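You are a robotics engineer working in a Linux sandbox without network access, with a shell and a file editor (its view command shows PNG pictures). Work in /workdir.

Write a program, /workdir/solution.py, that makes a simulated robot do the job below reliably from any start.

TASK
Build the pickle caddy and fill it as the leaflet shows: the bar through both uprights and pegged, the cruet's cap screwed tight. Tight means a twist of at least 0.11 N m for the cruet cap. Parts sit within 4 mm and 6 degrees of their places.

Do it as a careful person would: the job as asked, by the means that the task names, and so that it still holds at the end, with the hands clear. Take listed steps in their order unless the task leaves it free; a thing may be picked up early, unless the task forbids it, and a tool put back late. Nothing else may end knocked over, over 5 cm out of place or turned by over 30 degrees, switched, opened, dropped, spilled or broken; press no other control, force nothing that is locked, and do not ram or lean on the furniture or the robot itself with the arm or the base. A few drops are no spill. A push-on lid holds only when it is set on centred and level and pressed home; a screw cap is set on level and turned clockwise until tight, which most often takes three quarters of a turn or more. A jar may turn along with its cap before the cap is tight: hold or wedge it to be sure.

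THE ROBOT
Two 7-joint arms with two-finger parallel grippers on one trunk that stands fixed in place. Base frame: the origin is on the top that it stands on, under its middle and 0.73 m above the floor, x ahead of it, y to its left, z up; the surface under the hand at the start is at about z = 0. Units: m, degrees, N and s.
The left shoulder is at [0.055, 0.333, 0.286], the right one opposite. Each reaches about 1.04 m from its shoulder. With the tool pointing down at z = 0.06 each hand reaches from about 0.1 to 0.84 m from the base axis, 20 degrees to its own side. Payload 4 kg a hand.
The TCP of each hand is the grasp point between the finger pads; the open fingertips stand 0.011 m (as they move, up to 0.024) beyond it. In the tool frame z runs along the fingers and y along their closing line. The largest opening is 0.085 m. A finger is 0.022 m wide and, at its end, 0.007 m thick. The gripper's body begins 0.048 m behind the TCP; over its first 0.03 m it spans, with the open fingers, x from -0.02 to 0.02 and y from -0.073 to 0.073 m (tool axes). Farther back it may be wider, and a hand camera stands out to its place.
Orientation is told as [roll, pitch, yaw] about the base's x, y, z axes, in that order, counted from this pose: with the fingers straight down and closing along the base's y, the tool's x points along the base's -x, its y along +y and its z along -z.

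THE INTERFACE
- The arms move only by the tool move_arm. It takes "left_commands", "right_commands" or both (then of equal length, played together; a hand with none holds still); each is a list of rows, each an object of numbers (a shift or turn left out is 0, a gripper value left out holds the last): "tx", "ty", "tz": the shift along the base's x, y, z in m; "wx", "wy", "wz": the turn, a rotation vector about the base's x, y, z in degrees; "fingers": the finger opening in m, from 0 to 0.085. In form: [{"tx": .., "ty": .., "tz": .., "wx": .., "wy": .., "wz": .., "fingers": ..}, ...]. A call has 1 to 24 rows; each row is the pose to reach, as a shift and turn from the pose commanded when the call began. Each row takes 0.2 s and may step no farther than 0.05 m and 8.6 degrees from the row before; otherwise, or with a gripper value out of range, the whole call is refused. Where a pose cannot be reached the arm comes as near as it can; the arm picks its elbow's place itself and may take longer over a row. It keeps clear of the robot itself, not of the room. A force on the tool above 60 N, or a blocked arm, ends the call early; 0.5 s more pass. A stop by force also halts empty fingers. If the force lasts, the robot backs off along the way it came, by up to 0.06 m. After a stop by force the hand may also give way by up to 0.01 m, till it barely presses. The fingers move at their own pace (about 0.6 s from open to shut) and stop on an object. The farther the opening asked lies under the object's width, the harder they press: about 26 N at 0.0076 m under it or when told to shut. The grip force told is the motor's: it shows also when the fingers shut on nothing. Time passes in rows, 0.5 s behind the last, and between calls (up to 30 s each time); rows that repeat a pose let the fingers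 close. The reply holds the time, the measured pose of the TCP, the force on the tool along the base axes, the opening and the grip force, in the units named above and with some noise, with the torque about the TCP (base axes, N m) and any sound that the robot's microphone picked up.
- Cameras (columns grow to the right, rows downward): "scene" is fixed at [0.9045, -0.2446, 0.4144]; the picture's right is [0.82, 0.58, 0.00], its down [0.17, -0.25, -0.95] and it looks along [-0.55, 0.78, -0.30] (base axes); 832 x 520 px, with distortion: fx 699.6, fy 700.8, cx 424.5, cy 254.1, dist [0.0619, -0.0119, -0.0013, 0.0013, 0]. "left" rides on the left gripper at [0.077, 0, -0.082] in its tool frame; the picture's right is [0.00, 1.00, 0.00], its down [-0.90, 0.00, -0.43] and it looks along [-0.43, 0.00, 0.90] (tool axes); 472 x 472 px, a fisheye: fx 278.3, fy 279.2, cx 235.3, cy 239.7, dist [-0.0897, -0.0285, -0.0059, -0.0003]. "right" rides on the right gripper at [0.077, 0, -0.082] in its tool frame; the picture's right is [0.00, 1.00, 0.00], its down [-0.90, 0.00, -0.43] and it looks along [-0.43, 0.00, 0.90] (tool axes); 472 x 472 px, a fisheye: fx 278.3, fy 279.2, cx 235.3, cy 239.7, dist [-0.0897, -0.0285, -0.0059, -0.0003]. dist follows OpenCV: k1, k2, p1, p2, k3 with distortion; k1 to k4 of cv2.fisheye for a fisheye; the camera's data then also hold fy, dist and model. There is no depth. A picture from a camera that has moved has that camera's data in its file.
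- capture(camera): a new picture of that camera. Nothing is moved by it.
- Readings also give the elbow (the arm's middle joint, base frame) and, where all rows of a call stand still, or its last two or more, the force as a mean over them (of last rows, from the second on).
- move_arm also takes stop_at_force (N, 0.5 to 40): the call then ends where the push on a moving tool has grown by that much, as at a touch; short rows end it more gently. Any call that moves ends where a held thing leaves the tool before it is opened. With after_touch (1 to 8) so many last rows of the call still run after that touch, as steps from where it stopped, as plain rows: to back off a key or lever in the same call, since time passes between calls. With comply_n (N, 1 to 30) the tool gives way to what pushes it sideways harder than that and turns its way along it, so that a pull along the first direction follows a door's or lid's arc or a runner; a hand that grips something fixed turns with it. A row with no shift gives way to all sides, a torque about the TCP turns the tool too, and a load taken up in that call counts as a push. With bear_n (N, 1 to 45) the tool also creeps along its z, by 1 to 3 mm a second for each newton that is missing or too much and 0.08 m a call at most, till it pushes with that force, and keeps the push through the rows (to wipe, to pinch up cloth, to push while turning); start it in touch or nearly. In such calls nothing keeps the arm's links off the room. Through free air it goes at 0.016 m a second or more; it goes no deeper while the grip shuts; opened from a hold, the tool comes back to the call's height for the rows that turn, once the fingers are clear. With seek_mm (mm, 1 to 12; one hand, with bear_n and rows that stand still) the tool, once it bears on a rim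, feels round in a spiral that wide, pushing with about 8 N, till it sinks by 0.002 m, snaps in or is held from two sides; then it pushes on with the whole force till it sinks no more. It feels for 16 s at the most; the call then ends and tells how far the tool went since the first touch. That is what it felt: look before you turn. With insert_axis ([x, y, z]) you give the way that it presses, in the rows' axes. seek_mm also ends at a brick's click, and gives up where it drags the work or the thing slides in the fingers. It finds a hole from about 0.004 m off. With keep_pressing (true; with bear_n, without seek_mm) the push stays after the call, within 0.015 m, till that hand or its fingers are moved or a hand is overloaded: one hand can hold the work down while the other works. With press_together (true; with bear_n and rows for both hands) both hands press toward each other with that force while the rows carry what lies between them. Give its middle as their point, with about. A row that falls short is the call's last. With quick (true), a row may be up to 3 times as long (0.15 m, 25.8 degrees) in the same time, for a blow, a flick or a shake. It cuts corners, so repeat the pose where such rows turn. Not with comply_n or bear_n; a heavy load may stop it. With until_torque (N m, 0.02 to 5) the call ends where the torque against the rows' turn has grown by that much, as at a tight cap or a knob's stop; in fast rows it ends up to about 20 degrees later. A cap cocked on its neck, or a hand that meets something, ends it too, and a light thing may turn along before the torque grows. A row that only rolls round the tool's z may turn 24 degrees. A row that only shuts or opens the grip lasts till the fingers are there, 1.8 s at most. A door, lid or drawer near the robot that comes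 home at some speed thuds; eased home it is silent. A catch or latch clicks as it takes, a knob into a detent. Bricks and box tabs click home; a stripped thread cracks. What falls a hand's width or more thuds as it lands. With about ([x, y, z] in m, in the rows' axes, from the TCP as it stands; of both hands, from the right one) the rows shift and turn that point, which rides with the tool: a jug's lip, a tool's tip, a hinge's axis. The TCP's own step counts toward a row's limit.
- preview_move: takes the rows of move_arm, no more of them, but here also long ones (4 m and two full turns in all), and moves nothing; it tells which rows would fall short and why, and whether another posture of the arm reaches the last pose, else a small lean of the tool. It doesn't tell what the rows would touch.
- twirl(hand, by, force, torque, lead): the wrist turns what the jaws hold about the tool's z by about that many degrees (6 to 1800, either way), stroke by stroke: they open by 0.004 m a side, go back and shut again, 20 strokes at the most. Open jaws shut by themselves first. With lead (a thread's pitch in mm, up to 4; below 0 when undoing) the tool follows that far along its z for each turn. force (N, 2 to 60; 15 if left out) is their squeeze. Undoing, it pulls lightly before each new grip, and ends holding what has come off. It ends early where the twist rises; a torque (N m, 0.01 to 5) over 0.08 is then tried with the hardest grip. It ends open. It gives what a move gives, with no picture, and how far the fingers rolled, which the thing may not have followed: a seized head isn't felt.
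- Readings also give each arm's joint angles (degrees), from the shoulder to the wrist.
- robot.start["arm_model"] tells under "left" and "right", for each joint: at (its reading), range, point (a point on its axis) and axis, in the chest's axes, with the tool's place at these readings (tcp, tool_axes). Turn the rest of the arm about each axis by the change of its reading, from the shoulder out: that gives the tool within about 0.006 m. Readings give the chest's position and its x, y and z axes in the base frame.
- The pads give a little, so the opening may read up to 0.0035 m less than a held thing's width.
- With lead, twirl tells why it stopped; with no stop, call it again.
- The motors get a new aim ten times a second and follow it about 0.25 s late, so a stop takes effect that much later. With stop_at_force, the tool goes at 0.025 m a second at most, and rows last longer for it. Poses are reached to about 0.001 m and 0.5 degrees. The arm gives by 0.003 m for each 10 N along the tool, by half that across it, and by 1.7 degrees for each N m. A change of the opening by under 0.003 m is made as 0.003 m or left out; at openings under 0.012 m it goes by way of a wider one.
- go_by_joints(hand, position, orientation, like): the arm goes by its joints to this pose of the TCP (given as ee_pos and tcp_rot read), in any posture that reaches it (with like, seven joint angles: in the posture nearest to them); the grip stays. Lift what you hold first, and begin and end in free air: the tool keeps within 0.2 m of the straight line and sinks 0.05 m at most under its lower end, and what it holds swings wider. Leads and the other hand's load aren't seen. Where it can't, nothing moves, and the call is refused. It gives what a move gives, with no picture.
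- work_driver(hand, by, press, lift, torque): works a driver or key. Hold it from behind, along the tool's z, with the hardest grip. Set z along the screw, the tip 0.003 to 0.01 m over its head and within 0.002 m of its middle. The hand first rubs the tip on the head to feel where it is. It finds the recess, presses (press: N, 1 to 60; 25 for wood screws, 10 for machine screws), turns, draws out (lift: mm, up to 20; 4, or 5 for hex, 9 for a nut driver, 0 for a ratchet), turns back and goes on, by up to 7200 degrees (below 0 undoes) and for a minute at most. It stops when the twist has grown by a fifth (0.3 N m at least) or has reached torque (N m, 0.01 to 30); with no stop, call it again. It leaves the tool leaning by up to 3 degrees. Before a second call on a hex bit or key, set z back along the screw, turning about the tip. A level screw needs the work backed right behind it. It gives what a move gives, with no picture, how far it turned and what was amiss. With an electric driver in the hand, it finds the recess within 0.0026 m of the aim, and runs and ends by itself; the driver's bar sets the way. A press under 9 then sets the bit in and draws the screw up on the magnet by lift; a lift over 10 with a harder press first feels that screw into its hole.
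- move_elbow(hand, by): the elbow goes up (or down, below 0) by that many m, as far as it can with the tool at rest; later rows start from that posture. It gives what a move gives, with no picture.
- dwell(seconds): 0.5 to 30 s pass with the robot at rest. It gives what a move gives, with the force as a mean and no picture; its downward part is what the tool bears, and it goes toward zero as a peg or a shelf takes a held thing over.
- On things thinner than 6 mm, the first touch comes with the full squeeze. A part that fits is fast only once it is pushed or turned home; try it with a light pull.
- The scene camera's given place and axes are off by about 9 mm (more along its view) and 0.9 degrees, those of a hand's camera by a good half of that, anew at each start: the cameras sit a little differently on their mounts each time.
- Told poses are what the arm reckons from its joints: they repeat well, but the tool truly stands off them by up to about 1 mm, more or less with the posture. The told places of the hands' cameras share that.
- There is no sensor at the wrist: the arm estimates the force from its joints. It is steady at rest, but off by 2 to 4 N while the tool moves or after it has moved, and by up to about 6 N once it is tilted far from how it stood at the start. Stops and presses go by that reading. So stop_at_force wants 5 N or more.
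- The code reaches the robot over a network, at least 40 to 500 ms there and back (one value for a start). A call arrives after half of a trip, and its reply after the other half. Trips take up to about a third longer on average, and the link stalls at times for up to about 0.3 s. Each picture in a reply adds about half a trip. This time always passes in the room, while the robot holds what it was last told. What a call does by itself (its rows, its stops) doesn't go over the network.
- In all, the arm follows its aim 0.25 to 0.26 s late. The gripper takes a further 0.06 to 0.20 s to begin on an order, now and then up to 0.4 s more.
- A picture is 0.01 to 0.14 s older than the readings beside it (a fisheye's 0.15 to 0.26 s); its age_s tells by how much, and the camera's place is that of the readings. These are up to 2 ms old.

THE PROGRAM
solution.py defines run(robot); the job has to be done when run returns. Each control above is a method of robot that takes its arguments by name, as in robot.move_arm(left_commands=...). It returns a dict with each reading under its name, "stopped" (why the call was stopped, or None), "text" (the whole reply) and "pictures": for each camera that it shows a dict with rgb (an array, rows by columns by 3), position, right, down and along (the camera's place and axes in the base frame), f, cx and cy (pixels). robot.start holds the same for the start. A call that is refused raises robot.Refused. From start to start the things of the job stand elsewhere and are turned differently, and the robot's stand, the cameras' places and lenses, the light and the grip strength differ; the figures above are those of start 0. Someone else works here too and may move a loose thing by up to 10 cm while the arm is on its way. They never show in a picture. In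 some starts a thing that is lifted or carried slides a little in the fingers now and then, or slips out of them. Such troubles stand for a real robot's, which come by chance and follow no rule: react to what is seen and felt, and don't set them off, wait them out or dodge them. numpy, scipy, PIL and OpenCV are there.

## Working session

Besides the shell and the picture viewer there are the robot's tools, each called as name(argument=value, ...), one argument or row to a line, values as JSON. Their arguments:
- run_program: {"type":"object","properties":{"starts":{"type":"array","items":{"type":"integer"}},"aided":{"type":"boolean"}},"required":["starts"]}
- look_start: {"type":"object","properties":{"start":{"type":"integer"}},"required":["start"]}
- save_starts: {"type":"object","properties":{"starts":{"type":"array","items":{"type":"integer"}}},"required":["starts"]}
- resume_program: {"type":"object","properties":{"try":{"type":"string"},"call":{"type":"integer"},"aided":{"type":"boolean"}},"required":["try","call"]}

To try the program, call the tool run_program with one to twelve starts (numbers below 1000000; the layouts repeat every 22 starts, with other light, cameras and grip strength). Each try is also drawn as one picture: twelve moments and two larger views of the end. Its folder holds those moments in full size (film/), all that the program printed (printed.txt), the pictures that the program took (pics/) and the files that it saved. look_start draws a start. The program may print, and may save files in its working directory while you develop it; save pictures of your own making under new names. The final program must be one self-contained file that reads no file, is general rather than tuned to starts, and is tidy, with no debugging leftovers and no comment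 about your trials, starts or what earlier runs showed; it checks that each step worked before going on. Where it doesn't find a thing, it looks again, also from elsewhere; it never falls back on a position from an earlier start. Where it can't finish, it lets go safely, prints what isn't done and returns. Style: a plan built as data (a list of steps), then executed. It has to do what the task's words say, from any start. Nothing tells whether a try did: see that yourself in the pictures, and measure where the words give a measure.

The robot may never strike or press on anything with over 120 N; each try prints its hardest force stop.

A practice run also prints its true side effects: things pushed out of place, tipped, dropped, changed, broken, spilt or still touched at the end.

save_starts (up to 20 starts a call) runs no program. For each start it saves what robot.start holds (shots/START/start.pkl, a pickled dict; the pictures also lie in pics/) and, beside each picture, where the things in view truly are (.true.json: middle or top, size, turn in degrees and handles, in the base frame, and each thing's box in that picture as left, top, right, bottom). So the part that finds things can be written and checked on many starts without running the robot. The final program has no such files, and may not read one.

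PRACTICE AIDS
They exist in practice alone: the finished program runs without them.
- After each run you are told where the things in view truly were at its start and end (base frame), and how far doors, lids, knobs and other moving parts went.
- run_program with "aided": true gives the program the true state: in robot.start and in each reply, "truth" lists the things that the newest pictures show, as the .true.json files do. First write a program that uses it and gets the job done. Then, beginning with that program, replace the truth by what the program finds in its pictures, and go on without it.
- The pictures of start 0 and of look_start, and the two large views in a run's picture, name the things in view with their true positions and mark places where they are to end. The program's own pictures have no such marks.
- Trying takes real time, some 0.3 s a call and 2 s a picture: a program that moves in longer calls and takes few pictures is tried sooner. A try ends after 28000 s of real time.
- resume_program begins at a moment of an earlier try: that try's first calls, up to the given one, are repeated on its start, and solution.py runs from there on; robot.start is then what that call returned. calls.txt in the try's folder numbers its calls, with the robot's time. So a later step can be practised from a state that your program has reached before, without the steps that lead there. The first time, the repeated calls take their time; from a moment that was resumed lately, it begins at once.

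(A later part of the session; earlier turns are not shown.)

run_program(
  starts=[75,76,77,78,79,80,81,82,83,84,85,86],
  aided=true,
)

```text
start 75: the program ran to its end; ended at 1530 s after 874 calls; force stops 0; side effects: none; picture: runs/033_start75/film.png
truly, at the start (base frame, m): caddy base middle [0.415, 0.665, 0.024], turned 18.0 degrees; white pickle crock middle [0.36, 0.491, 0.038], turned -62.0 degrees; blue pickle crock middle [0.325, 0.907, 0.038], turned -14.0 degrees; soy cruet middle [0.497, 0.265, 0.037], turned -95.0 degrees; chilli shaker middle [0.386, 0.975, 0.052], turned 1.0 degrees; caddy upright middle [0.44, 0.45, 0.085], turned 90.0 degrees; locking peg middle [0.47, 0.36, 0.038], turned 90.0 degrees; caddy upright middle [0.44, 0.85, 0.085], turned 90.0 degrees; locking peg middle [0.47, 0.94, 0.038], turned 90.0 degrees; carrying bar middle [0.26, 0.62, 0.02], turned -89.0 degrees; white crock lid middle [0.372, 0.352, 0.025], turned 135.0 degrees; blue crock lid middle [0.194, 0.911, 0.016], turned 26.0 degrees; cruet cap middle [0.206, 0.366, 0.02], turned -123.0 degrees; pickle caddy leaflet middle [0.088, 0.643, 0.133], turned 89.0 degrees; teal t-shirt middle [0.328, -0.09, 0.022], its own corners (two of the hem, then the upper outer ends) [[0.379, -0.067, 0.003], [0.324, -0.096, 0.002], [0.296, -0.028, 0.001], [0.372, -0.205, 0.002]], the middle of its top edge [0.283, -0.125, 0.002], 22% lying open; black board middle [0.37, 0.65, 0.015], turned 90.0 degrees
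truly, at the end (base frame, m): caddy base middle [0.416, 0.667, 0.024], turned 18.0 degrees; white pickle crock middle [0.393, 0.623, 0.044], turned -66.0 degrees; blue pickle crock middle [0.461, 0.645, 0.044], turned -56.0 degrees; soy cruet middle [0.37, 0.69, 0.055], turned -175.0 degrees; chilli shaker middle [0.441, 0.712, 0.058], turned -20.0 degrees; caddy upright middle [0.332, 0.64, 0.091], turned 17.0 degrees; locking peg middle [0.322, 0.638, 0.154], turned -163.0 degrees; caddy upright middle [0.501, 0.694, 0.091], turned 18.0 degrees; locking peg middle [0.537, 0.746, 0.004], turned 93.0 degrees; carrying bar middle [0.416, 0.667, 0.142], turned 17.0 degrees; white crock lid middle [0.394, 0.622, 0.077], turned 177.0 degrees; blue crock lid middle [0.462, 0.646, 0.077], turned 14.0 degrees; cruet cap middle [0.37, 0.69, 0.094], turned -147.0 degrees; black board middle [0.37, 0.65, 0.015], turned 90.0 degrees; teal t-shirt middle [0.328, -0.09, 0.022], its own corners (two of the hem, then the upper outer ends) [[0.379, -0.067, 0.003], [0.324, -0.096, 0.002], [0.296, -0.028, 0.001], [0.372, -0.205, 0.002]], the middle of its top edge [0.283, -0.125, 0.002], 22% lying open; folded yellow t-shirt middle [0.385, -0.395, 0.031], turned 91.0 degrees
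blue lid: the blue lid slipped out of the fingers
peg 1: the peg 1 slipped out of the fingers
peg 1: the peg 1 did not go into its seat
peg 2: the peg 2 slipped out of the fingers
peg 2: the peg 2 could not be set right
peg 2: the peg 2 cannot be reached
peg 2: the peg 2 cannot be reached
GAVE UP peg 2
not done: peg 2

start 76: the program ran to its end; ended at 1831 s after 981 calls; force stops 0; side effects: none; picture: runs/033_start76/film.png
truly, at the start (base frame, m): caddy base middle [0.391, 0.643, 0.024], turned 91.0 degrees; white pickle crock middle [0.538, 0.443, 0.035], turned 120.0 degrees; blue pickle crock middle [0.535, 0.678, 0.034], turned 76.0 degrees; soy cruet middle [0.453, 0.298, 0.049], turned 4.0 degrees; chilli shaker middle [0.396, 1.072, 0.017], turned -1.0 degrees; caddy upright middle [0.446, 0.445, 0.085], turned 91.0 degrees; locking peg middle [0.478, 0.355, 0.038], turned 91.0 degrees; caddy upright middle [0.436, 0.844, 0.085], turned 91.0 degrees; locking peg middle [0.464, 0.935, 0.038], turned 91.0 degrees; carrying bar middle [0.261, 0.64, 0.02], turned 91.0 degrees; white crock lid middle [0.293, 0.356, 0.025], turned 91.0 degrees; blue crock lid middle [0.178, 0.914, 0.013], turned -39.0 degrees; cruet cap middle [0.253, 0.46, 0.026], turned 91.0 degrees; pickle caddy leaflet middle [0.095, 0.65, 0.133], turned 90.0 degrees; teal t-shirt middle [0.328, -0.09, 0.022], its own corners (two of the hem, then the upper outer ends) [[0.379, -0.067, 0.003], [0.324, -0.096, 0.002], [0.296, -0.028, 0.001], [0.372, -0.205, 0.002]], the middle of its top edge [0.283, -0.125, 0.002], 22% lying open; black board middle [0.371, 0.643, 0.015], turned 91.0 degrees
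truly, at the end (base frame, m): caddy base middle [0.391, 0.646, 0.024], turned 91.0 degrees; white pickle crock middle [0.427, 0.611, 0.044], turned 146.0 degrees; blue pickle crock middle [0.426, 0.683, 0.044], turned 117.0 degrees; soy cruet middle [0.356, 0.608, 0.055], turned 55.0 degrees; chilli shaker middle [0.355, 0.681, 0.058], turned 116.0 degrees; caddy upright middle [0.392, 0.559, 0.091], turned 91.0 degrees; locking peg middle [0.395, 0.613, 0.153], turned 77.0 degrees; caddy upright middle [0.389, 0.734, 0.091], turned 91.0 degrees; locking peg middle [0.393, 0.725, 0.166], turned -89.0 degrees; carrying bar middle [0.39, 0.645, 0.142], turned 91.0 degrees; white crock lid middle [0.426, 0.611, 0.077], turned 121.0 degrees; blue crock lid middle [0.426, 0.684, 0.077], turned -69.0 degrees; teal t-shirt middle [0.328, -0.09, 0.022], its own corners (two of the hem, then the upper outer ends) [[0.379, -0.067, 0.003], [0.324, -0.096, 0.002], [0.296, -0.028, 0.001], [0.372, -0.205, 0.002]], the middle of its top edge [0.283, -0.125, 0.002], 22% lying open; folded yellow t-shirt middle [0.385, -0.395, 0.031], turned 91.0 degrees; folded yellow t-shirt middle [0.375, -0.399, 0.01], turned 89.0 degrees; pickle caddy leaflet middle [0.095, 0.65, 0.133], turned 90.0 degrees
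peg 1: the peg 1 slipped out of the fingers
peg 1: the peg 1 is not to be seen
peg 1: the peg 1 is not to be seen
peg 1: the peg 1 is not to be seen
GAVE UP peg 1
peg 2: the peg 2 slipped out of the fingers
peg 2: the peg 2 is not to be seen
peg 2: the peg 2 is not to be seen
peg 2: the peg 2 is not to be seen
GAVE UP peg 2
not done: peg 2

start 77: the program ran to its end; ended at 1569 s after 908 calls; force stops 0; side effects: none; picture: runs/033_start77/film.png
truly, at the start (base frame, m): caddy base middle [0.341, 0.6, 0.024], turned 91.0 degrees; white pickle crock middle [0.491, 0.632, 0.033], turned 32.0 degrees; blue pickle crock middle [0.298, 0.772, 0.038], turned -29.0 degrees; soy cruet middle [0.455, 0.216, 0.037], turned -67.0 degrees; chilli shaker middle [0.358, 0.904, 0.052], turned -159.0 degrees; caddy upright middle [0.395, 0.401, 0.085], turned 91.0 degrees; locking peg middle [0.427, 0.312, 0.038], turned 91.0 degrees; caddy upright middle [0.386, 0.801, 0.085], turned 91.0 degrees; locking peg middle [0.414, 0.892, 0.038], turned 91.0 degrees; carrying bar middle [0.211, 0.598, 0.02], turned 91.0 degrees; white crock lid middle [0.303, 0.233, 0.023], turned -4.0 degrees; blue crock lid middle [0.215, 0.787, 0.025], turned 173.0 degrees; cruet cap middle [0.164, 0.355, 0.021], turned 170.0 degrees; pickle caddy leaflet middle [0.045, 0.6, 0.133], turned 90.0 degrees; folded yellow t-shirt middle [0.335, -0.445, 0.031], turned 91.0 degrees; folded yellow t-shirt middle [0.325, -0.449, 0.01], turned 89.0 degrees
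truly, at the end (base frame, m): caddy base middle [0.34, 0.602, 0.024], turned 91.0 degrees; white pickle crock middle [0.375, 0.567, 0.044], turned 35.0 degrees; blue pickle crock middle [0.374, 0.639, 0.044], turned -20.0 degrees; soy cruet middle [0.304, 0.565, 0.055], turned -169.0 degrees; chilli shaker middle [0.304, 0.639, 0.058], turned 170.0 degrees; caddy upright middle [0.336, 0.532, 0.108], turned 89.0 degrees; locking peg middle [0.336, 0.522, 0.172], turned 89.0 degrees; caddy upright middle [0.339, 0.693, 0.091], turned 91.0 degrees; locking peg middle [0.415, 0.893, 0.038], turned -89.0 degrees; carrying bar middle [0.338, 0.618, 0.15], turned 89.0 degrees; white crock lid middle [0.376, 0.567, 0.077], turned 83.0 degrees; blue crock lid middle [0.373, 0.64, 0.077], turned 150.0 degrees; cruet cap middle [0.304, 0.565, 0.094], turned 69.0 degrees; teal t-shirt middle [0.278, -0.14, 0.022], its own corners (two of the hem, then the upper outer ends) [[0.329, -0.117, 0.003], [0.274, -0.146, 0.002], [0.246, -0.078, 0.001], [0.322, -0.255, 0.002]], the middle of its top edge [0.233, -0.175, 0.002], 22% lying open; folded yellow t-shirt middle [0.335, -0.445, 0.031], turned 91.0 degrees; folded yellow t-shirt middle [0.325, -0.449, 0.01], turned 89.0 degrees
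peg 1: the peg 1 slipped out of the fingers
peg 2: the peg 2 slipped out of the fingers
peg 2: the hand did not get to its goal
peg 2: the peg 2 did not go into its seat
peg 2: the peg 2 did not go into its seat
GAVE UP peg 2
not done: peg 2

start 78: the program ran to its end; ended at 1629 s after 926 calls; force stops 0; side effects: none; picture: runs/033_start78/film.png
truly, at the start (base frame, m): caddy base middle [0.452, 0.703, 0.024], turned -104.0 degrees; white pickle crock middle [0.348, 0.51, 0.038], turned 108.0 degrees; blue pickle crock middle [0.302, 0.821, 0.038], turned -84.0 degrees; soy cruet middle [0.483, 0.213, 0.023], turned 1.0 degrees; chilli shaker middle [0.215, 0.999, 0.052], turned 119.0 degrees; caddy upright middle [0.43, 0.451, 0.085], turned 90.0 degrees; locking peg middle [0.46, 0.361, 0.038], turned 90.0 degrees; caddy upright middle [0.428, 0.851, 0.085], turned 90.0 degrees; locking peg middle [0.458, 0.941, 0.038], turned 90.0 degrees; carrying bar middle [0.249, 0.65, 0.02], turned 90.0 degrees; white crock lid middle [0.324, 0.356, 0.025], turned 0.0 degrees; blue crock lid middle [0.201, 0.926, 0.023], turned 174.0 degrees; cruet cap middle [0.153, 0.344, 0.012], turned -27.0 degrees; pickle caddy leaflet middle [0.095, 0.65, 0.133], turned 90.0 degrees; teal t-shirt middle [0.328, -0.09, 0.022], its own corners (two of the hem, then the upper outer ends) [[0.379, -0.067, 0.003], [0.324, -0.096, 0.002], [0.296, -0.028, 0.001], [0.372, -0.205, 0.002]], the middle of its top edge [0.283, -0.125, 0.002], 22% lying open; black board middle [0.359, 0.651, 0.015], turned 90.0 degrees
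truly, at the end (base frame, m): caddy base middle [0.475, 0.728, 0.024], turned -96.0 degrees; white pickle crock middle [0.444, 0.768, 0.044], turned 161.0 degrees; blue pickle crock middle [0.437, 0.696, 0.044], turned -33.0 degrees; soy cruet middle [0.514, 0.76, 0.055], turned 180.0 degrees; chilli shaker middle [0.508, 0.689, 0.058], turned 96.0 degrees; caddy upright middle [0.466, 0.64, 0.091], turned 84.0 degrees; locking peg middle [0.467, 0.651, 0.165], turned -94.0 degrees; caddy upright middle [0.484, 0.816, 0.091], turned 84.0 degrees; locking peg middle [0.519, 0.899, 0.01], turned 0.0 degrees; carrying bar middle [0.476, 0.728, 0.142], turned 84.0 degrees; white crock lid middle [0.444, 0.769, 0.077], turned 61.0 degrees; blue crock lid middle [0.437, 0.697, 0.077], turned -180.0 degrees; cruet cap middle [0.514, 0.76, 0.094], turned 124.0 degrees; teal t-shirt middle [0.328, -0.09, 0.022], its own corners (two of the hem, then the upper outer ends) [[0.379, -0.067, 0.003], [0.324, -0.096, 0.002], [0.296, -0.028, 0.001], [0.372, -0.205, 0.002]], the middle of its top edge [0.283, -0.125, 0.002], 22% lying open; folded yellow t-shirt middle [0.385, -0.395, 0.031], turned 91.0 degrees; black board middle [0.359, 0.651, 0.015], turned 90.0 degrees
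peg 1: the peg 1 slipped out of the fingers
peg 1: the peg 1 cannot be reached
peg 1: the peg 1 cannot be reached
peg 1: the peg 1 cannot be reached
GAVE UP peg 1
peg 2: the peg 2 slipped out of the fingers
peg 2: the peg 2 is not to be seen
peg 2: the peg 2 is not to be seen
peg 2: the peg 2 is not to be seen
GAVE UP peg 2
not done: peg 2

start 79: the program ran to its end; ended at 1684 s after 892 calls; force stops 0; side effects: caddy peg1 on the floor; picture: runs/033_start79/film.png
truly, at the start (base frame, m): caddy base middle [0.405, 0.593, 0.024], turned -75.0 degrees; white pickle crock middle [0.469, 0.256, 0.038], turned 148.0 degrees; blue pickle crock middle [0.335, 0.935, 0.038], turned 64.0 degrees; soy cruet middle [0.248, 0.32, 0.049], turned -123.0 degrees; chilli shaker middle [0.456, 0.762, 0.052], turned -112.0 degrees; caddy upright middle [0.39, 0.4, 0.085], turned 90.0 degrees; locking peg middle [0.42, 0.31, 0.038], turned 90.0 degrees; caddy upright middle [0.39, 0.8, 0.085], turned 90.0 degrees; locking peg middle [0.42, 0.89, 0.038], turned 90.0 degrees; carrying bar middle [0.21, 0.6, 0.02], turned 90.0 degrees; white crock lid middle [0.301, 0.223, 0.02], turned -168.0 degrees; blue crock lid middle [0.136, 0.86, 0.013], turned 10.0 degrees; cruet cap middle [0.172, 0.646, 0.026], turned -93.0 degrees; folded yellow t-shirt middle [0.335, -0.445, 0.031], turned 91.0 degrees; pickle caddy leaflet middle [0.041, 0.601, 0.133], turned 91.0 degrees; folded yellow t-shirt middle [0.325, -0.449, 0.01], turned 89.0 degrees
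truly, at the end (base frame, m): caddy base middle [0.406, 0.594, 0.024], turned -75.0 degrees; white pickle crock middle [0.363, 0.62, 0.044], turned -112.0 degrees; blue pickle crock middle [0.383, 0.549, 0.044], turned 22.0 degrees; soy cruet middle [0.431, 0.638, 0.055], turned 130.0 degrees; chilli shaker middle [0.451, 0.568, 0.058], turned -139.0 degrees; caddy upright middle [0.429, 0.508, 0.091], turned 105.0 degrees; locking peg middle [0.484, 0.42, 0.004], turned -92.0 degrees; caddy upright middle [0.384, 0.679, 0.091], turned 105.0 degrees; carrying bar middle [0.406, 0.595, 0.142], turned 105.0 degrees; white crock lid middle [0.362, 0.62, 0.077], turned -100.0 degrees; blue crock lid middle [0.382, 0.549, 0.077], turned -35.0 degrees; cruet cap middle [0.431, 0.638, 0.094], turned 145.0 degrees; teal t-shirt middle [0.278, -0.14, 0.022], its own corners (two of the hem, then the upper outer ends) [[0.329, -0.117, 0.003], [0.274, -0.146, 0.002], [0.246, -0.078, 0.001], [0.322, -0.255, 0.002]], the middle of its top edge [0.233, -0.175, 0.002], 22% lying open; folded yellow t-shirt middle [0.335, -0.445, 0.031], turned 91.0 degrees; black board middle [0.32, 0.6, 0.015], turned 90.0 degrees; folded yellow t-shirt middle [0.325, -0.449, 0.01], turned 89.0 degrees
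peg 1: the peg 1 slipped out of the fingers
peg 1: the peg 1 is not to be seen
peg 1: the peg 1 is not to be seen
peg 1: the peg 1 is not to be seen
GAVE UP peg 1
peg 2: the peg 2 slipped out of the fingers
peg 2: the peg 2 could not be set right
peg 2: the peg 2 could not be set right
peg 2: the peg 2 could not be set right
GAVE UP peg 2
not done: peg 2

start 80: the program ran to its end; ended at 1277 s after 825 calls; force stops 0; side effects: none; picture: runs/033_start80/film.png
truly, at the start (base frame, m): caddy base middle [0.417, 0.687, 0.024], turned 7.0 degrees; white pickle crock middle [0.363, 0.462, 0.038], turned 167.0 degrees; blue pickle crock middle [0.3, 1.023, 0.034], turned -39.0 degrees; soy cruet middle [0.319, 0.215, 0.023], turned -2.0 degrees; chilli shaker middle [0.321, 0.93, 0.052], turned 4.0 degrees; caddy upright middle [0.448, 0.447, 0.085], turned 90.0 degrees; locking peg middle [0.478, 0.357, 0.038], turned 90.0 degrees; caddy upright middle [0.447, 0.847, 0.085], turned 90.0 degrees; locking peg middle [0.477, 0.937, 0.038], turned 90.0 degrees; carrying bar middle [0.268, 0.647, 0.02], turned 90.0 degrees; white crock lid middle [0.267, 0.36, 0.025], turned -107.0 degrees; blue crock lid middle [0.193, 0.917, 0.013], turned -22.0 degrees; cruet cap middle [0.182, 0.408, 0.014], turned -82.0 degrees; pickle caddy leaflet middle [0.095, 0.65, 0.133], turned 90.0 degrees; teal t-shirt middle [0.328, -0.09, 0.022], its own corners (two of the hem, then the upper outer ends) [[0.379, -0.067, 0.003], [0.324, -0.096, 0.002], [0.296, -0.028, 0.001], [0.372, -0.205, 0.002]], the middle of its top edge [0.283, -0.125, 0.002], 22% lying open; black board middle [0.378, 0.647, 0.015], turned 90.0 degrees
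truly, at the end (base frame, m): caddy base middle [0.418, 0.69, 0.024], turned 7.0 degrees; white pickle crock middle [0.387, 0.65, 0.044], turned 138.0 degrees; blue pickle crock middle [0.459, 0.66, 0.044], turned -85.0 degrees; soy cruet middle [0.379, 0.721, 0.055], turned 7.0 degrees; chilli shaker middle [0.45, 0.73, 0.058], turned -58.0 degrees; caddy upright middle [0.352, 0.687, 0.109], turned 6.0 degrees; locking peg middle [0.478, 0.358, 0.038], turned 90.0 degrees; caddy upright middle [0.493, 0.714, 0.109], turned 12.0 degrees; locking peg middle [0.478, 0.937, 0.038], turned 90.0 degrees; carrying bar middle [0.407, 0.697, 0.16], turned -169.0 degrees; white crock lid middle [0.387, 0.649, 0.077], turned -92.0 degrees; blue crock lid middle [0.459, 0.66, 0.077], turned -53.0 degrees; cruet cap middle [0.379, 0.721, 0.094], turned -39.0 degrees; black board middle [0.378, 0.647, 0.015], turned 90.0 degrees; teal t-shirt middle [0.328, -0.09, 0.022], its own corners (two of the hem, then the upper outer ends) [[0.379, -0.067, 0.003], [0.324, -0.096, 0.002], [0.296, -0.028, 0.001], [0.372, -0.205, 0.002]], the middle of its top edge [0.283, -0.125, 0.002], 22% lying open; folded yellow t-shirt middle [0.385, -0.395, 0.031], turned 91.0 degrees
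peg 1: the peg 1 slipped out of the fingers
peg 1: the peg 1 slipped out of the fingers
peg 1: the peg 1 did not go into its seat
peg 1: the bar is no longer where it was
GAVE UP peg 1
peg 2: the bar is no longer where it was
peg 2: the bar is no longer where it was
peg 2: the bar is no longer where it was
peg 2: the bar is no longer where it was
GAVE UP peg 2
not done: peg 2

start 81: the program ran to its end; ended at 2462 s after 1220 calls; force stops 0; side effects: none; picture: runs/033_start81/film.png
truly, at the start (base frame, m): caddy base middle [0.39, 0.65, 0.024], turned 90.0 degrees; white pickle crock middle [0.367, 0.423, 0.038], turned 12.0 degrees; blue pickle crock middle [0.541, 0.632, 0.033], turned -60.0 degrees; soy cruet middle [0.392, 0.228, 0.023], turned -177.0 degrees; chilli shaker middle [0.349, 0.834, 0.052], turned 118.0 degrees; caddy upright middle [0.44, 0.45, 0.085], turned 90.0 degrees; locking peg middle [0.47, 0.36, 0.038], turned 90.0 degrees; caddy upright middle [0.44, 0.85, 0.085], turned 90.0 degrees; locking peg middle [0.47, 0.94, 0.038], turned 90.0 degrees; carrying bar middle [0.242, 0.671, 0.02], turned 93.0 degrees; white crock lid middle [0.489, 0.268, 0.019], turned 11.0 degrees; blue crock lid middle [0.244, 0.97, 0.025], turned -38.0 degrees; cruet cap middle [0.206, 0.353, 0.02], turned 71.0 degrees; pickle caddy leaflet middle [0.102, 0.646, 0.133], turned 90.0 degrees; teal t-shirt middle [0.328, -0.09, 0.022], its own corners (two of the hem, then the upper outer ends) [[0.379, -0.067, 0.003], [0.324, -0.096, 0.002], [0.296, -0.028, 0.001], [0.372, -0.205, 0.002]], the middle of its top edge [0.283, -0.125, 0.002], 22% lying open; black board middle [0.37, 0.65, 0.015], turned 90.0 degrees
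truly, at the end (base frame, m): caddy base middle [0.39, 0.651, 0.024], turned 90.0 degrees; white pickle crock middle [0.426, 0.615, 0.044], turned 46.0 degrees; blue pickle crock middle [0.425, 0.688, 0.044], turned 7.0 degrees; chilli shaker middle [0.355, 0.687, 0.058], turned 117.0 degrees; caddy upright middle [0.39, 0.562, 0.091], turned 90.0 degrees; locking peg middle [0.398, 0.57, 0.166], turned -90.0 degrees; caddy upright middle [0.391, 0.739, 0.091], turned 90.0 degrees; locking peg middle [0.47, 0.939, 0.038], turned 90.0 degrees; carrying bar middle [0.39, 0.651, 0.142], turned 90.0 degrees; white crock lid middle [0.426, 0.614, 0.077], turned 68.0 degrees; blue crock lid middle [0.425, 0.687, 0.077], turned -27.0 degrees; teal t-shirt middle [0.328, -0.09, 0.022], its own corners (two of the hem, then the upper outer ends) [[0.379, -0.067, 0.003], [0.324, -0.096, 0.002], [0.296, -0.028, 0.001], [0.372, -0.205, 0.002]], the middle of its top edge [0.283, -0.125, 0.002], 22% lying open; folded yellow t-shirt middle [0.385, -0.395, 0.031], turned 91.0 degrees; folded yellow t-shirt middle [0.375, -0.399, 0.01], turned 89.0 degrees; black board middle [0.37, 0.65, 0.015], turned 90.0 degrees
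peg 1: the peg 1 slipped out of the fingers
peg 1: the peg 1 could not be set right
peg 1: the peg 1 could not be set right
peg 1: the peg 1 could not be set right
GAVE UP peg 1
peg 2: the peg 2 is not to be seen
peg 2: the peg 2 is not to be seen
peg 2: the peg 2 is not to be seen
peg 2: the peg 2 is not to be seen
GAVE UP peg 2
not done: peg 2

start 82: the program ran to its end; ended at 1480 s after 829 calls; force stops 0; side effects: none; picture: runs/033_start82/film.png
truly, at the start (base frame, m): caddy base middle [0.391, 0.623, 0.024], turned 179.0 degrees; white pickle crock middle [0.363, 0.445, 0.038], turned 163.0 degrees; blue pickle crock middle [0.332, 0.833, 0.038], turned 89.0 degrees; soy cruet middle [0.497, 0.297, 0.049], turned -131.0 degrees; chilli shaker middle [0.462, 0.89, 0.052], turned -164.0 degrees; caddy upright middle [0.438, 0.445, 0.085], turned 89.0 degrees; locking peg middle [0.466, 0.354, 0.038], turned 89.0 degrees; caddy upright middle [0.447, 0.845, 0.085], turned 89.0 degrees; locking peg middle [0.479, 0.934, 0.038], turned 89.0 degrees; carrying bar middle [0.263, 0.649, 0.02], turned 89.0 degrees; white crock lid middle [0.402, 0.337, 0.025], turned 171.0 degrees; blue crock lid middle [0.236, 0.947, 0.025], turned -39.0 degrees; cruet cap middle [0.219, 0.377, 0.026], turned 110.0 degrees; pickle caddy leaflet middle [0.097, 0.628, 0.133], turned 91.0 degrees; teal t-shirt middle [0.328, -0.09, 0.022], its own corners (two of the hem, then the upper outer ends) [[0.379, -0.067, 0.003], [0.324, -0.096, 0.002], [0.296, -0.028, 0.001], [0.372, -0.205, 0.002]], the middle of its top edge [0.283, -0.125, 0.002], 22% lying open; black board middle [0.373, 0.647, 0.015], turned 89.0 degrees
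truly, at the end (base frame, m): caddy base middle [0.393, 0.623, 0.024], turned 179.0 degrees; white pickle crock middle [0.431, 0.658, 0.044], turned 154.0 degrees; blue pickle crock middle [0.358, 0.66, 0.044], turned 46.0 degrees; soy cruet middle [0.428, 0.587, 0.055], turned -36.0 degrees; chilli shaker middle [0.357, 0.589, 0.058], turned 152.0 degrees; caddy upright middle [0.482, 0.622, 0.091], turned -1.0 degrees; locking peg middle [0.494, 0.621, 0.154], turned -1.0 degrees; caddy upright middle [0.305, 0.625, 0.091], turned -1.0 degrees; locking peg middle [0.297, 0.626, 0.154], turned 179.0 degrees; carrying bar middle [0.395, 0.624, 0.142], turned 179.0 degrees; white crock lid middle [0.43, 0.658, 0.077], turned -159.0 degrees; blue crock lid middle [0.359, 0.659, 0.077], turned -59.0 degrees; cruet cap middle [0.428, 0.587, 0.094], turned -171.0 degrees; pickle caddy leaflet middle [0.097, 0.628, 0.133], turned 91.0 degrees; black board middle [0.373, 0.647, 0.015], turned 89.0 degrees; teal t-shirt middle [0.328, -0.09, 0.022], its own corners (two of the hem, then the upper outer ends) [[0.379, -0.067, 0.003], [0.324, -0.096, 0.002], [0.296, -0.028, 0.001], [0.372, -0.205, 0.002]], the middle of its top edge [0.283, -0.125, 0.002], 22% lying open
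blue lid: the blue lid is no longer where it was
peg 1: the peg 1 slipped out of the fingers
peg 2: the peg 2 slipped out of the fingers
peg 2: the peg 2 did not go into its seat
the caddy is built and filled

start 83: the program ran to its end; ended at 1758 s after 887 calls; force stops 0; side effects: none; picture: runs/033_start83/film.png
truly, at the start (base frame, m): caddy base middle [0.421, 0.609, 0.024], turned -111.0 degrees; white pickle crock middle [0.543, 0.427, 0.032], turned -115.0 degrees; blue pickle crock middle [0.512, 0.855, 0.038], turned 3.0 degrees; soy cruet middle [0.464, 0.233, 0.023], turned 0.0 degrees; chilli shaker middle [0.305, 0.872, 0.052], turned -175.0 degrees; caddy upright middle [0.44, 0.45, 0.085], turned 90.0 degrees; locking peg middle [0.47, 0.36, 0.038], turned 90.0 degrees; caddy upright middle [0.44, 0.85, 0.085], turned 90.0 degrees; locking peg middle [0.47, 0.94, 0.038], turned 90.0 degrees; carrying bar middle [0.26, 0.65, 0.02], turned 90.0 degrees; white crock lid middle [0.336, 0.268, 0.019], turned -175.0 degrees; blue crock lid middle [0.195, 0.935, 0.016], turned 143.0 degrees; cruet cap middle [0.178, 0.366, 0.014], turned -30.0 degrees; pickle caddy leaflet middle [0.094, 0.66, 0.133], turned 91.0 degrees; teal t-shirt middle [0.328, -0.09, 0.022], its own corners (two of the hem, then the upper outer ends) [[0.379, -0.067, 0.003], [0.324, -0.096, 0.002], [0.296, -0.028, 0.001], [0.372, -0.205, 0.002]], the middle of its top edge [0.283, -0.125, 0.002], 22% lying open; black board middle [0.37, 0.65, 0.015], turned 90.0 degrees
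truly, at the end (base frame, m): caddy base middle [0.423, 0.61, 0.024], turned -111.0 degrees; white pickle crock middle [0.403, 0.657, 0.044], turned -40.0 degrees; blue pickle crock middle [0.377, 0.59, 0.044], turned -27.0 degrees; soy cruet middle [0.468, 0.63, 0.055], turned -146.0 degrees; chilli shaker middle [0.444, 0.565, 0.058], turned 137.0 degrees; caddy upright middle [0.391, 0.527, 0.091], turned 69.0 degrees; locking peg middle [0.386, 0.518, 0.154], turned -111.0 degrees; caddy upright middle [0.454, 0.693, 0.091], turned 69.0 degrees; locking peg middle [0.458, 0.702, 0.154], turned -111.0 degrees; carrying bar middle [0.422, 0.61, 0.142], turned 69.0 degrees; white crock lid middle [0.404, 0.656, 0.077], turned -98.0 degrees; blue crock lid middle [0.377, 0.589, 0.077], turned 115.0 degrees; cruet cap middle [0.468, 0.63, 0.094], turned 152.0 degrees; black board middle [0.37, 0.65, 0.015], turned 90.0 degrees; teal t-shirt middle [0.328, -0.09, 0.022], its own corners (two of the hem, then the upper outer ends) [[0.379, -0.067, 0.003], [0.324, -0.096, 0.002], [0.296, -0.028, 0.001], [0.372, -0.205, 0.002]], the middle of its top edge [0.283, -0.125, 0.002], 22% lying open; folded yellow t-shirt middle [0.385, -0.395, 0.031], turned 91.0 degrees
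blue crock: the blue crock slipped out of the fingers
bar: the hand was held up on its way to the bar
peg 1: the peg 1 slipped out of the fingers
peg 1: the hand did not get to its goal
peg 2: the peg 2 slipped out of the fingers
peg 2: the peg 2 could not be set right
the caddy is built and filled

start 84: the program ran to its end; ended at 1719 s after 952 calls; force stops 0; side effects: none; picture: runs/033_start84/film.png
truly, at the start (base frame, m): caddy base middle [0.408, 0.648, 0.024], turned 94.0 degrees; white pickle crock middle [0.277, 0.479, 0.038], turned 89.0 degrees; blue pickle crock middle [0.27, 0.886, 0.038], turned -127.0 degrees; soy cruet middle [0.244, 0.377, 0.049], turned -3.0 degrees; chilli shaker middle [0.261, 0.811, 0.052], turned 0.0 degrees; caddy upright middle [0.392, 0.462, 0.085], turned 89.0 degrees; locking peg middle [0.42, 0.372, 0.038], turned 89.0 degrees; caddy upright middle [0.398, 0.862, 0.085], turned 89.0 degrees; locking peg middle [0.43, 0.952, 0.038], turned 89.0 degrees; carrying bar middle [0.215, 0.665, 0.02], turned 89.0 degrees; white crock lid middle [0.353, 0.285, 0.02], turned -45.0 degrees; blue crock lid middle [0.195, 0.973, 0.025], turned -178.0 degrees; cruet cap middle [0.155, 0.358, 0.02], turned -38.0 degrees; teal t-shirt middle [0.278, -0.09, 0.022], its own corners (two of the hem, then the upper outer ends) [[0.329, -0.067, 0.003], [0.274, -0.096, 0.002], [0.246, -0.028, 0.001], [0.322, -0.205, 0.002]], the middle of its top edge [0.233, -0.125, 0.002], 22% lying open; black board middle [0.325, 0.663, 0.015], turned 89.0 degrees
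truly, at the end (base frame, m): caddy base middle [0.408, 0.649, 0.024], turned 94.0 degrees; white pickle crock middle [0.446, 0.616, 0.044], turned 96.0 degrees; blue pickle crock middle [0.441, 0.688, 0.044], turned -128.0 degrees; soy cruet middle [0.375, 0.61, 0.055], turned -91.0 degrees; caddy upright middle [0.414, 0.559, 0.091], turned 94.0 degrees; locking peg middle [0.416, 0.534, 0.152], turned 94.0 degrees; caddy upright middle [0.403, 0.729, 0.108], turned 94.0 degrees; locking peg middle [0.429, 0.951, 0.038], turned -91.0 degrees; carrying bar middle [0.409, 0.633, 0.149], turned 94.0 degrees; white crock lid middle [0.446, 0.616, 0.077], turned 16.0 degrees; blue crock lid middle [0.441, 0.688, 0.077], turned 166.0 degrees; cruet cap middle [0.375, 0.61, 0.094], turned 132.0 degrees; black board middle [0.325, 0.663, 0.015], turned 89.0 degrees; folded yellow t-shirt middle [0.335, -0.395, 0.031], turned 91.0 degrees; teal t-shirt middle [0.278, -0.09, 0.022], its own corners (two of the hem, then the upper outer ends) [[0.329, -0.067, 0.003], [0.274, -0.096, 0.002], [0.246, -0.028, 0.001], [0.322, -0.205, 0.002]], the middle of its top edge [0.233, -0.125, 0.002], 22% lying open; folded yellow t-shirt middle [0.325, -0.399, 0.01], turned 89.0 degrees
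peg 1: the peg 1 slipped out of the fingers
peg 1: the fingers did not close on the peg 1 as they should
peg 1: the fingers did not close on the peg 1 as they should
peg 2: the peg 2 slipped out of the fingers
peg 2: the peg 2 could not be set right
peg 2: the peg 2 could not be set right
peg 2: the hand did not get to its goal
GAVE UP peg 2
not done: peg 2

start 85: the program ran to its end; ended at 1656 s after 852 calls; force stops 0; side effects: none; picture: runs/033_start85/film.png
truly, at the start (base frame, m): caddy base middle [0.405, 0.65, 0.024], turned 90.0 degrees; white pickle crock middle [0.529, 0.615, 0.038], turned -20.0 degrees; blue pickle crock middle [0.346, 1.032, 0.032], turned 69.0 degrees; soy cruet middle [0.418, 0.22, 0.023], turned 174.0 degrees; chilli shaker middle [0.379, 0.908, 0.052], turned -45.0 degrees; caddy upright middle [0.454, 0.449, 0.085], turned 90.0 degrees; locking peg middle [0.483, 0.359, 0.038], turned 90.0 degrees; caddy upright middle [0.457, 0.849, 0.085], turned 90.0 degrees; locking peg middle [0.487, 0.939, 0.038], turned 90.0 degrees; carrying bar middle [0.257, 0.602, 0.02], turned -100.0 degrees; white crock lid middle [0.344, 0.33, 0.025], turned -32.0 degrees; blue crock lid middle [0.254, 0.942, 0.025], turned 164.0 degrees; cruet cap middle [0.235, 0.339, 0.026], turned 94.0 degrees; pickle caddy leaflet middle [0.092, 0.622, 0.133], turned 91.0 degrees; teal t-shirt middle [0.328, -0.09, 0.022], its own corners (two of the hem, then the upper outer ends) [[0.379, -0.067, 0.003], [0.324, -0.096, 0.002], [0.296, -0.028, 0.001], [0.372, -0.205, 0.002]], the middle of its top edge [0.283, -0.125, 0.002], 22% lying open; black board middle [0.385, 0.65, 0.015], turned 90.0 degrees
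truly, at the end (base frame, m): caddy base middle [0.402, 0.649, 0.024], turned 88.0 degrees; white pickle crock middle [0.436, 0.613, 0.044], turned -23.0 degrees; blue pickle crock middle [0.439, 0.684, 0.044], turned 146.0 degrees; soy cruet middle [0.364, 0.614, 0.055], turned -11.0 degrees; chilli shaker middle [0.367, 0.688, 0.058], turned -81.0 degrees; caddy upright middle [0.398, 0.561, 0.091], turned 88.0 degrees; locking peg middle [0.397, 0.551, 0.154], turned 87.0 degrees; caddy upright middle [0.405, 0.738, 0.091], turned 87.0 degrees; locking peg middle [0.386, 0.644, 0.04], turned 172.0 degrees; carrying bar middle [0.402, 0.649, 0.142], turned -93.0 degrees; white crock lid middle [0.436, 0.613, 0.077], turned -13.0 degrees; blue crock lid middle [0.439, 0.685, 0.077], turned 156.0 degrees; cruet cap middle [0.364, 0.614, 0.094], turned -145.0 degrees; black board middle [0.385, 0.65, 0.015], turned 90.0 degrees; pickle caddy leaflet middle [0.1, 0.624, 0.133], turned 92.0 degrees; teal t-shirt middle [0.328, -0.09, 0.022], its own corners (two of the hem, then the upper outer ends) [[0.379, -0.067, 0.003], [0.324, -0.096, 0.002], [0.296, -0.028, 0.001], [0.372, -0.205, 0.002]], the middle of its top edge [0.283, -0.125, 0.002], 22% lying open
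blue crock: the blue crock is no longer where it was
peg 1: the peg 1 slipped out of the fingers
peg 1: the peg 1 could not be set right
peg 2: the peg 2 slipped out of the fingers
peg 2: the peg 2 cannot be reached
peg 2: the peg 2 cannot be reached
peg 2: the peg 2 cannot be reached
GAVE UP peg 2
not done: peg 2

start 86: the program ran to its end; ended at 954 s after 574 calls; force stops 0; side effects: none; picture: runs/033_start86/film.png
truly, at the start (base frame, m): caddy base middle [0.39, 0.65, 0.024], turned 90.0 degrees; white pickle crock middle [0.515, 0.585, 0.038], turned -105.0 degrees; blue pickle crock middle [0.452, 1.022, 0.035], turned -66.0 degrees; soy cruet middle [0.36, 0.328, 0.049], turned -22.0 degrees; chilli shaker middle [0.42, 0.899, 0.052], turned -35.0 degrees; caddy upright middle [0.44, 0.45, 0.085], turned 90.0 degrees; locking peg middle [0.47, 0.36, 0.038], turned 90.0 degrees; caddy upright middle [0.44, 0.85, 0.085], turned 90.0 degrees; locking peg middle [0.47, 0.94, 0.038], turned 90.0 degrees; carrying bar middle [0.266, 0.605, 0.02], turned -86.0 degrees; white crock lid middle [0.495, 0.273, 0.02], turned 0.0 degrees; blue crock lid middle [0.226, 0.939, 0.025], turned 133.0 degrees; cruet cap middle [0.178, 0.372, 0.014], turned 101.0 degrees; pickle caddy leaflet middle [0.089, 0.632, 0.133], turned 92.0 degrees; teal t-shirt middle [0.328, -0.09, 0.022], its own corners (two of the hem, then the upper outer ends) [[0.379, -0.067, 0.003], [0.324, -0.096, 0.002], [0.296, -0.028, 0.001], [0.372, -0.205, 0.002]], the middle of its top edge [0.283, -0.125, 0.002], 22% lying open; black board middle [0.37, 0.65, 0.015], turned 90.0 degrees
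truly, at the end (base frame, m): caddy base middle [0.39, 0.649, 0.024], turned 90.0 degrees; white pickle crock middle [0.426, 0.614, 0.044], turned -105.0 degrees; blue pickle crock middle [0.425, 0.687, 0.044], turned -58.0 degrees; soy cruet middle [0.119, 0.286, 0.023], turned -24.0 degrees; chilli shaker middle [0.42, 0.899, 0.052], turned -35.0 degrees; caddy upright middle [0.39, 0.561, 0.091], turned 90.0 degrees; locking peg middle [0.47, 0.36, 0.038], turned 90.0 degrees; caddy upright middle [0.389, 0.738, 0.091], turned 90.0 degrees; locking peg middle [0.47, 0.94, 0.038], turned 90.0 degrees; carrying bar middle [0.266, 0.605, 0.02], turned -86.0 degrees; white crock lid middle [0.426, 0.614, 0.077], turned 59.0 degrees; blue crock lid middle [0.426, 0.687, 0.077], turned 143.0 degrees; cruet cap middle [0.136, 0.322, 0.023], turned 156.0 degrees; teal t-shirt middle [0.328, -0.09, 0.022], its own corners (two of the hem, then the upper outer ends) [[0.379, -0.067, 0.003], [0.324, -0.096, 0.002], [0.296, -0.028, 0.001], [0.372, -0.205, 0.002]], the middle of its top edge [0.283, -0.125, 0.002], 22% lying open; folded yellow t-shirt middle [0.385, -0.395, 0.031], turned 91.0 degrees; folded yellow t-shirt middle [0.375, -0.399, 0.01], turned 89.0 degrees
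cap: the cap does not sit in its seat
cap: the cap slipped out of the fingers
cap: the cap cannot be reached
cap: the cap cannot be reached
cap: the cap cannot be reached
cap: the cap cannot be reached
cap: the cap cannot be reached
cap: the cap cannot be reached
GAVE UP cap
not done: cap, shaker, bar, peg 1, peg 2
```

```bash
cd /workdir && ls && ls runs | tail -30 && wc -l src/*.py && cat lg.sh
```

```text
build.sh
dev
lg.sh
pics
runs
shots
solution.py
src
src_031
start0
tab.py
tab2.py
031_start65
031_start66
031_start67
031_start68
031_start69
031_start70
031_start71
031_start72
031_start73
031_start74
032_start40
032_start41
032_start43
032_start47
032_start62
032_start65
032_start66
032_start69
033_start75
033_start76
033_start77
033_start78
033_start79
033_start80
033_start81
033_start82
033_start83
033_start84
033_start85
033_start86
   260 src/10_geometry.py
    93 src/20_parts.py
   133 src/30_views.py
   155 src/35_fit.py
   311 src/40_find.py
   109 src/50_arm.py
   270 src/55_plan.py
   132 src/58_hand.py
   383 src/60_work.py
   415 src/70_steps.py
  2261 total
#!/bin/bash
# lg.sh RUN FROMPATTERN NLINES [full]
f=$(ls -d /workdir/runs/$1/log.txt 2>/dev/null || ls -d /workdir/runs/$1*/log.txt | head -1)
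grep -m1 -A"$3" -e "$2" "$f" | { if [ -z "$4" ]; then grep -v "dwel\|capt"; else cat; fi; } | sed -E 's/ \(-?[0-9]+( -?[0-9]+){6}\)//; s/-0\.0+([ )])/0\1/g; s/([ (])0\.0+([ )])/\10\2/g' | cut -c1-${W:-190}
```

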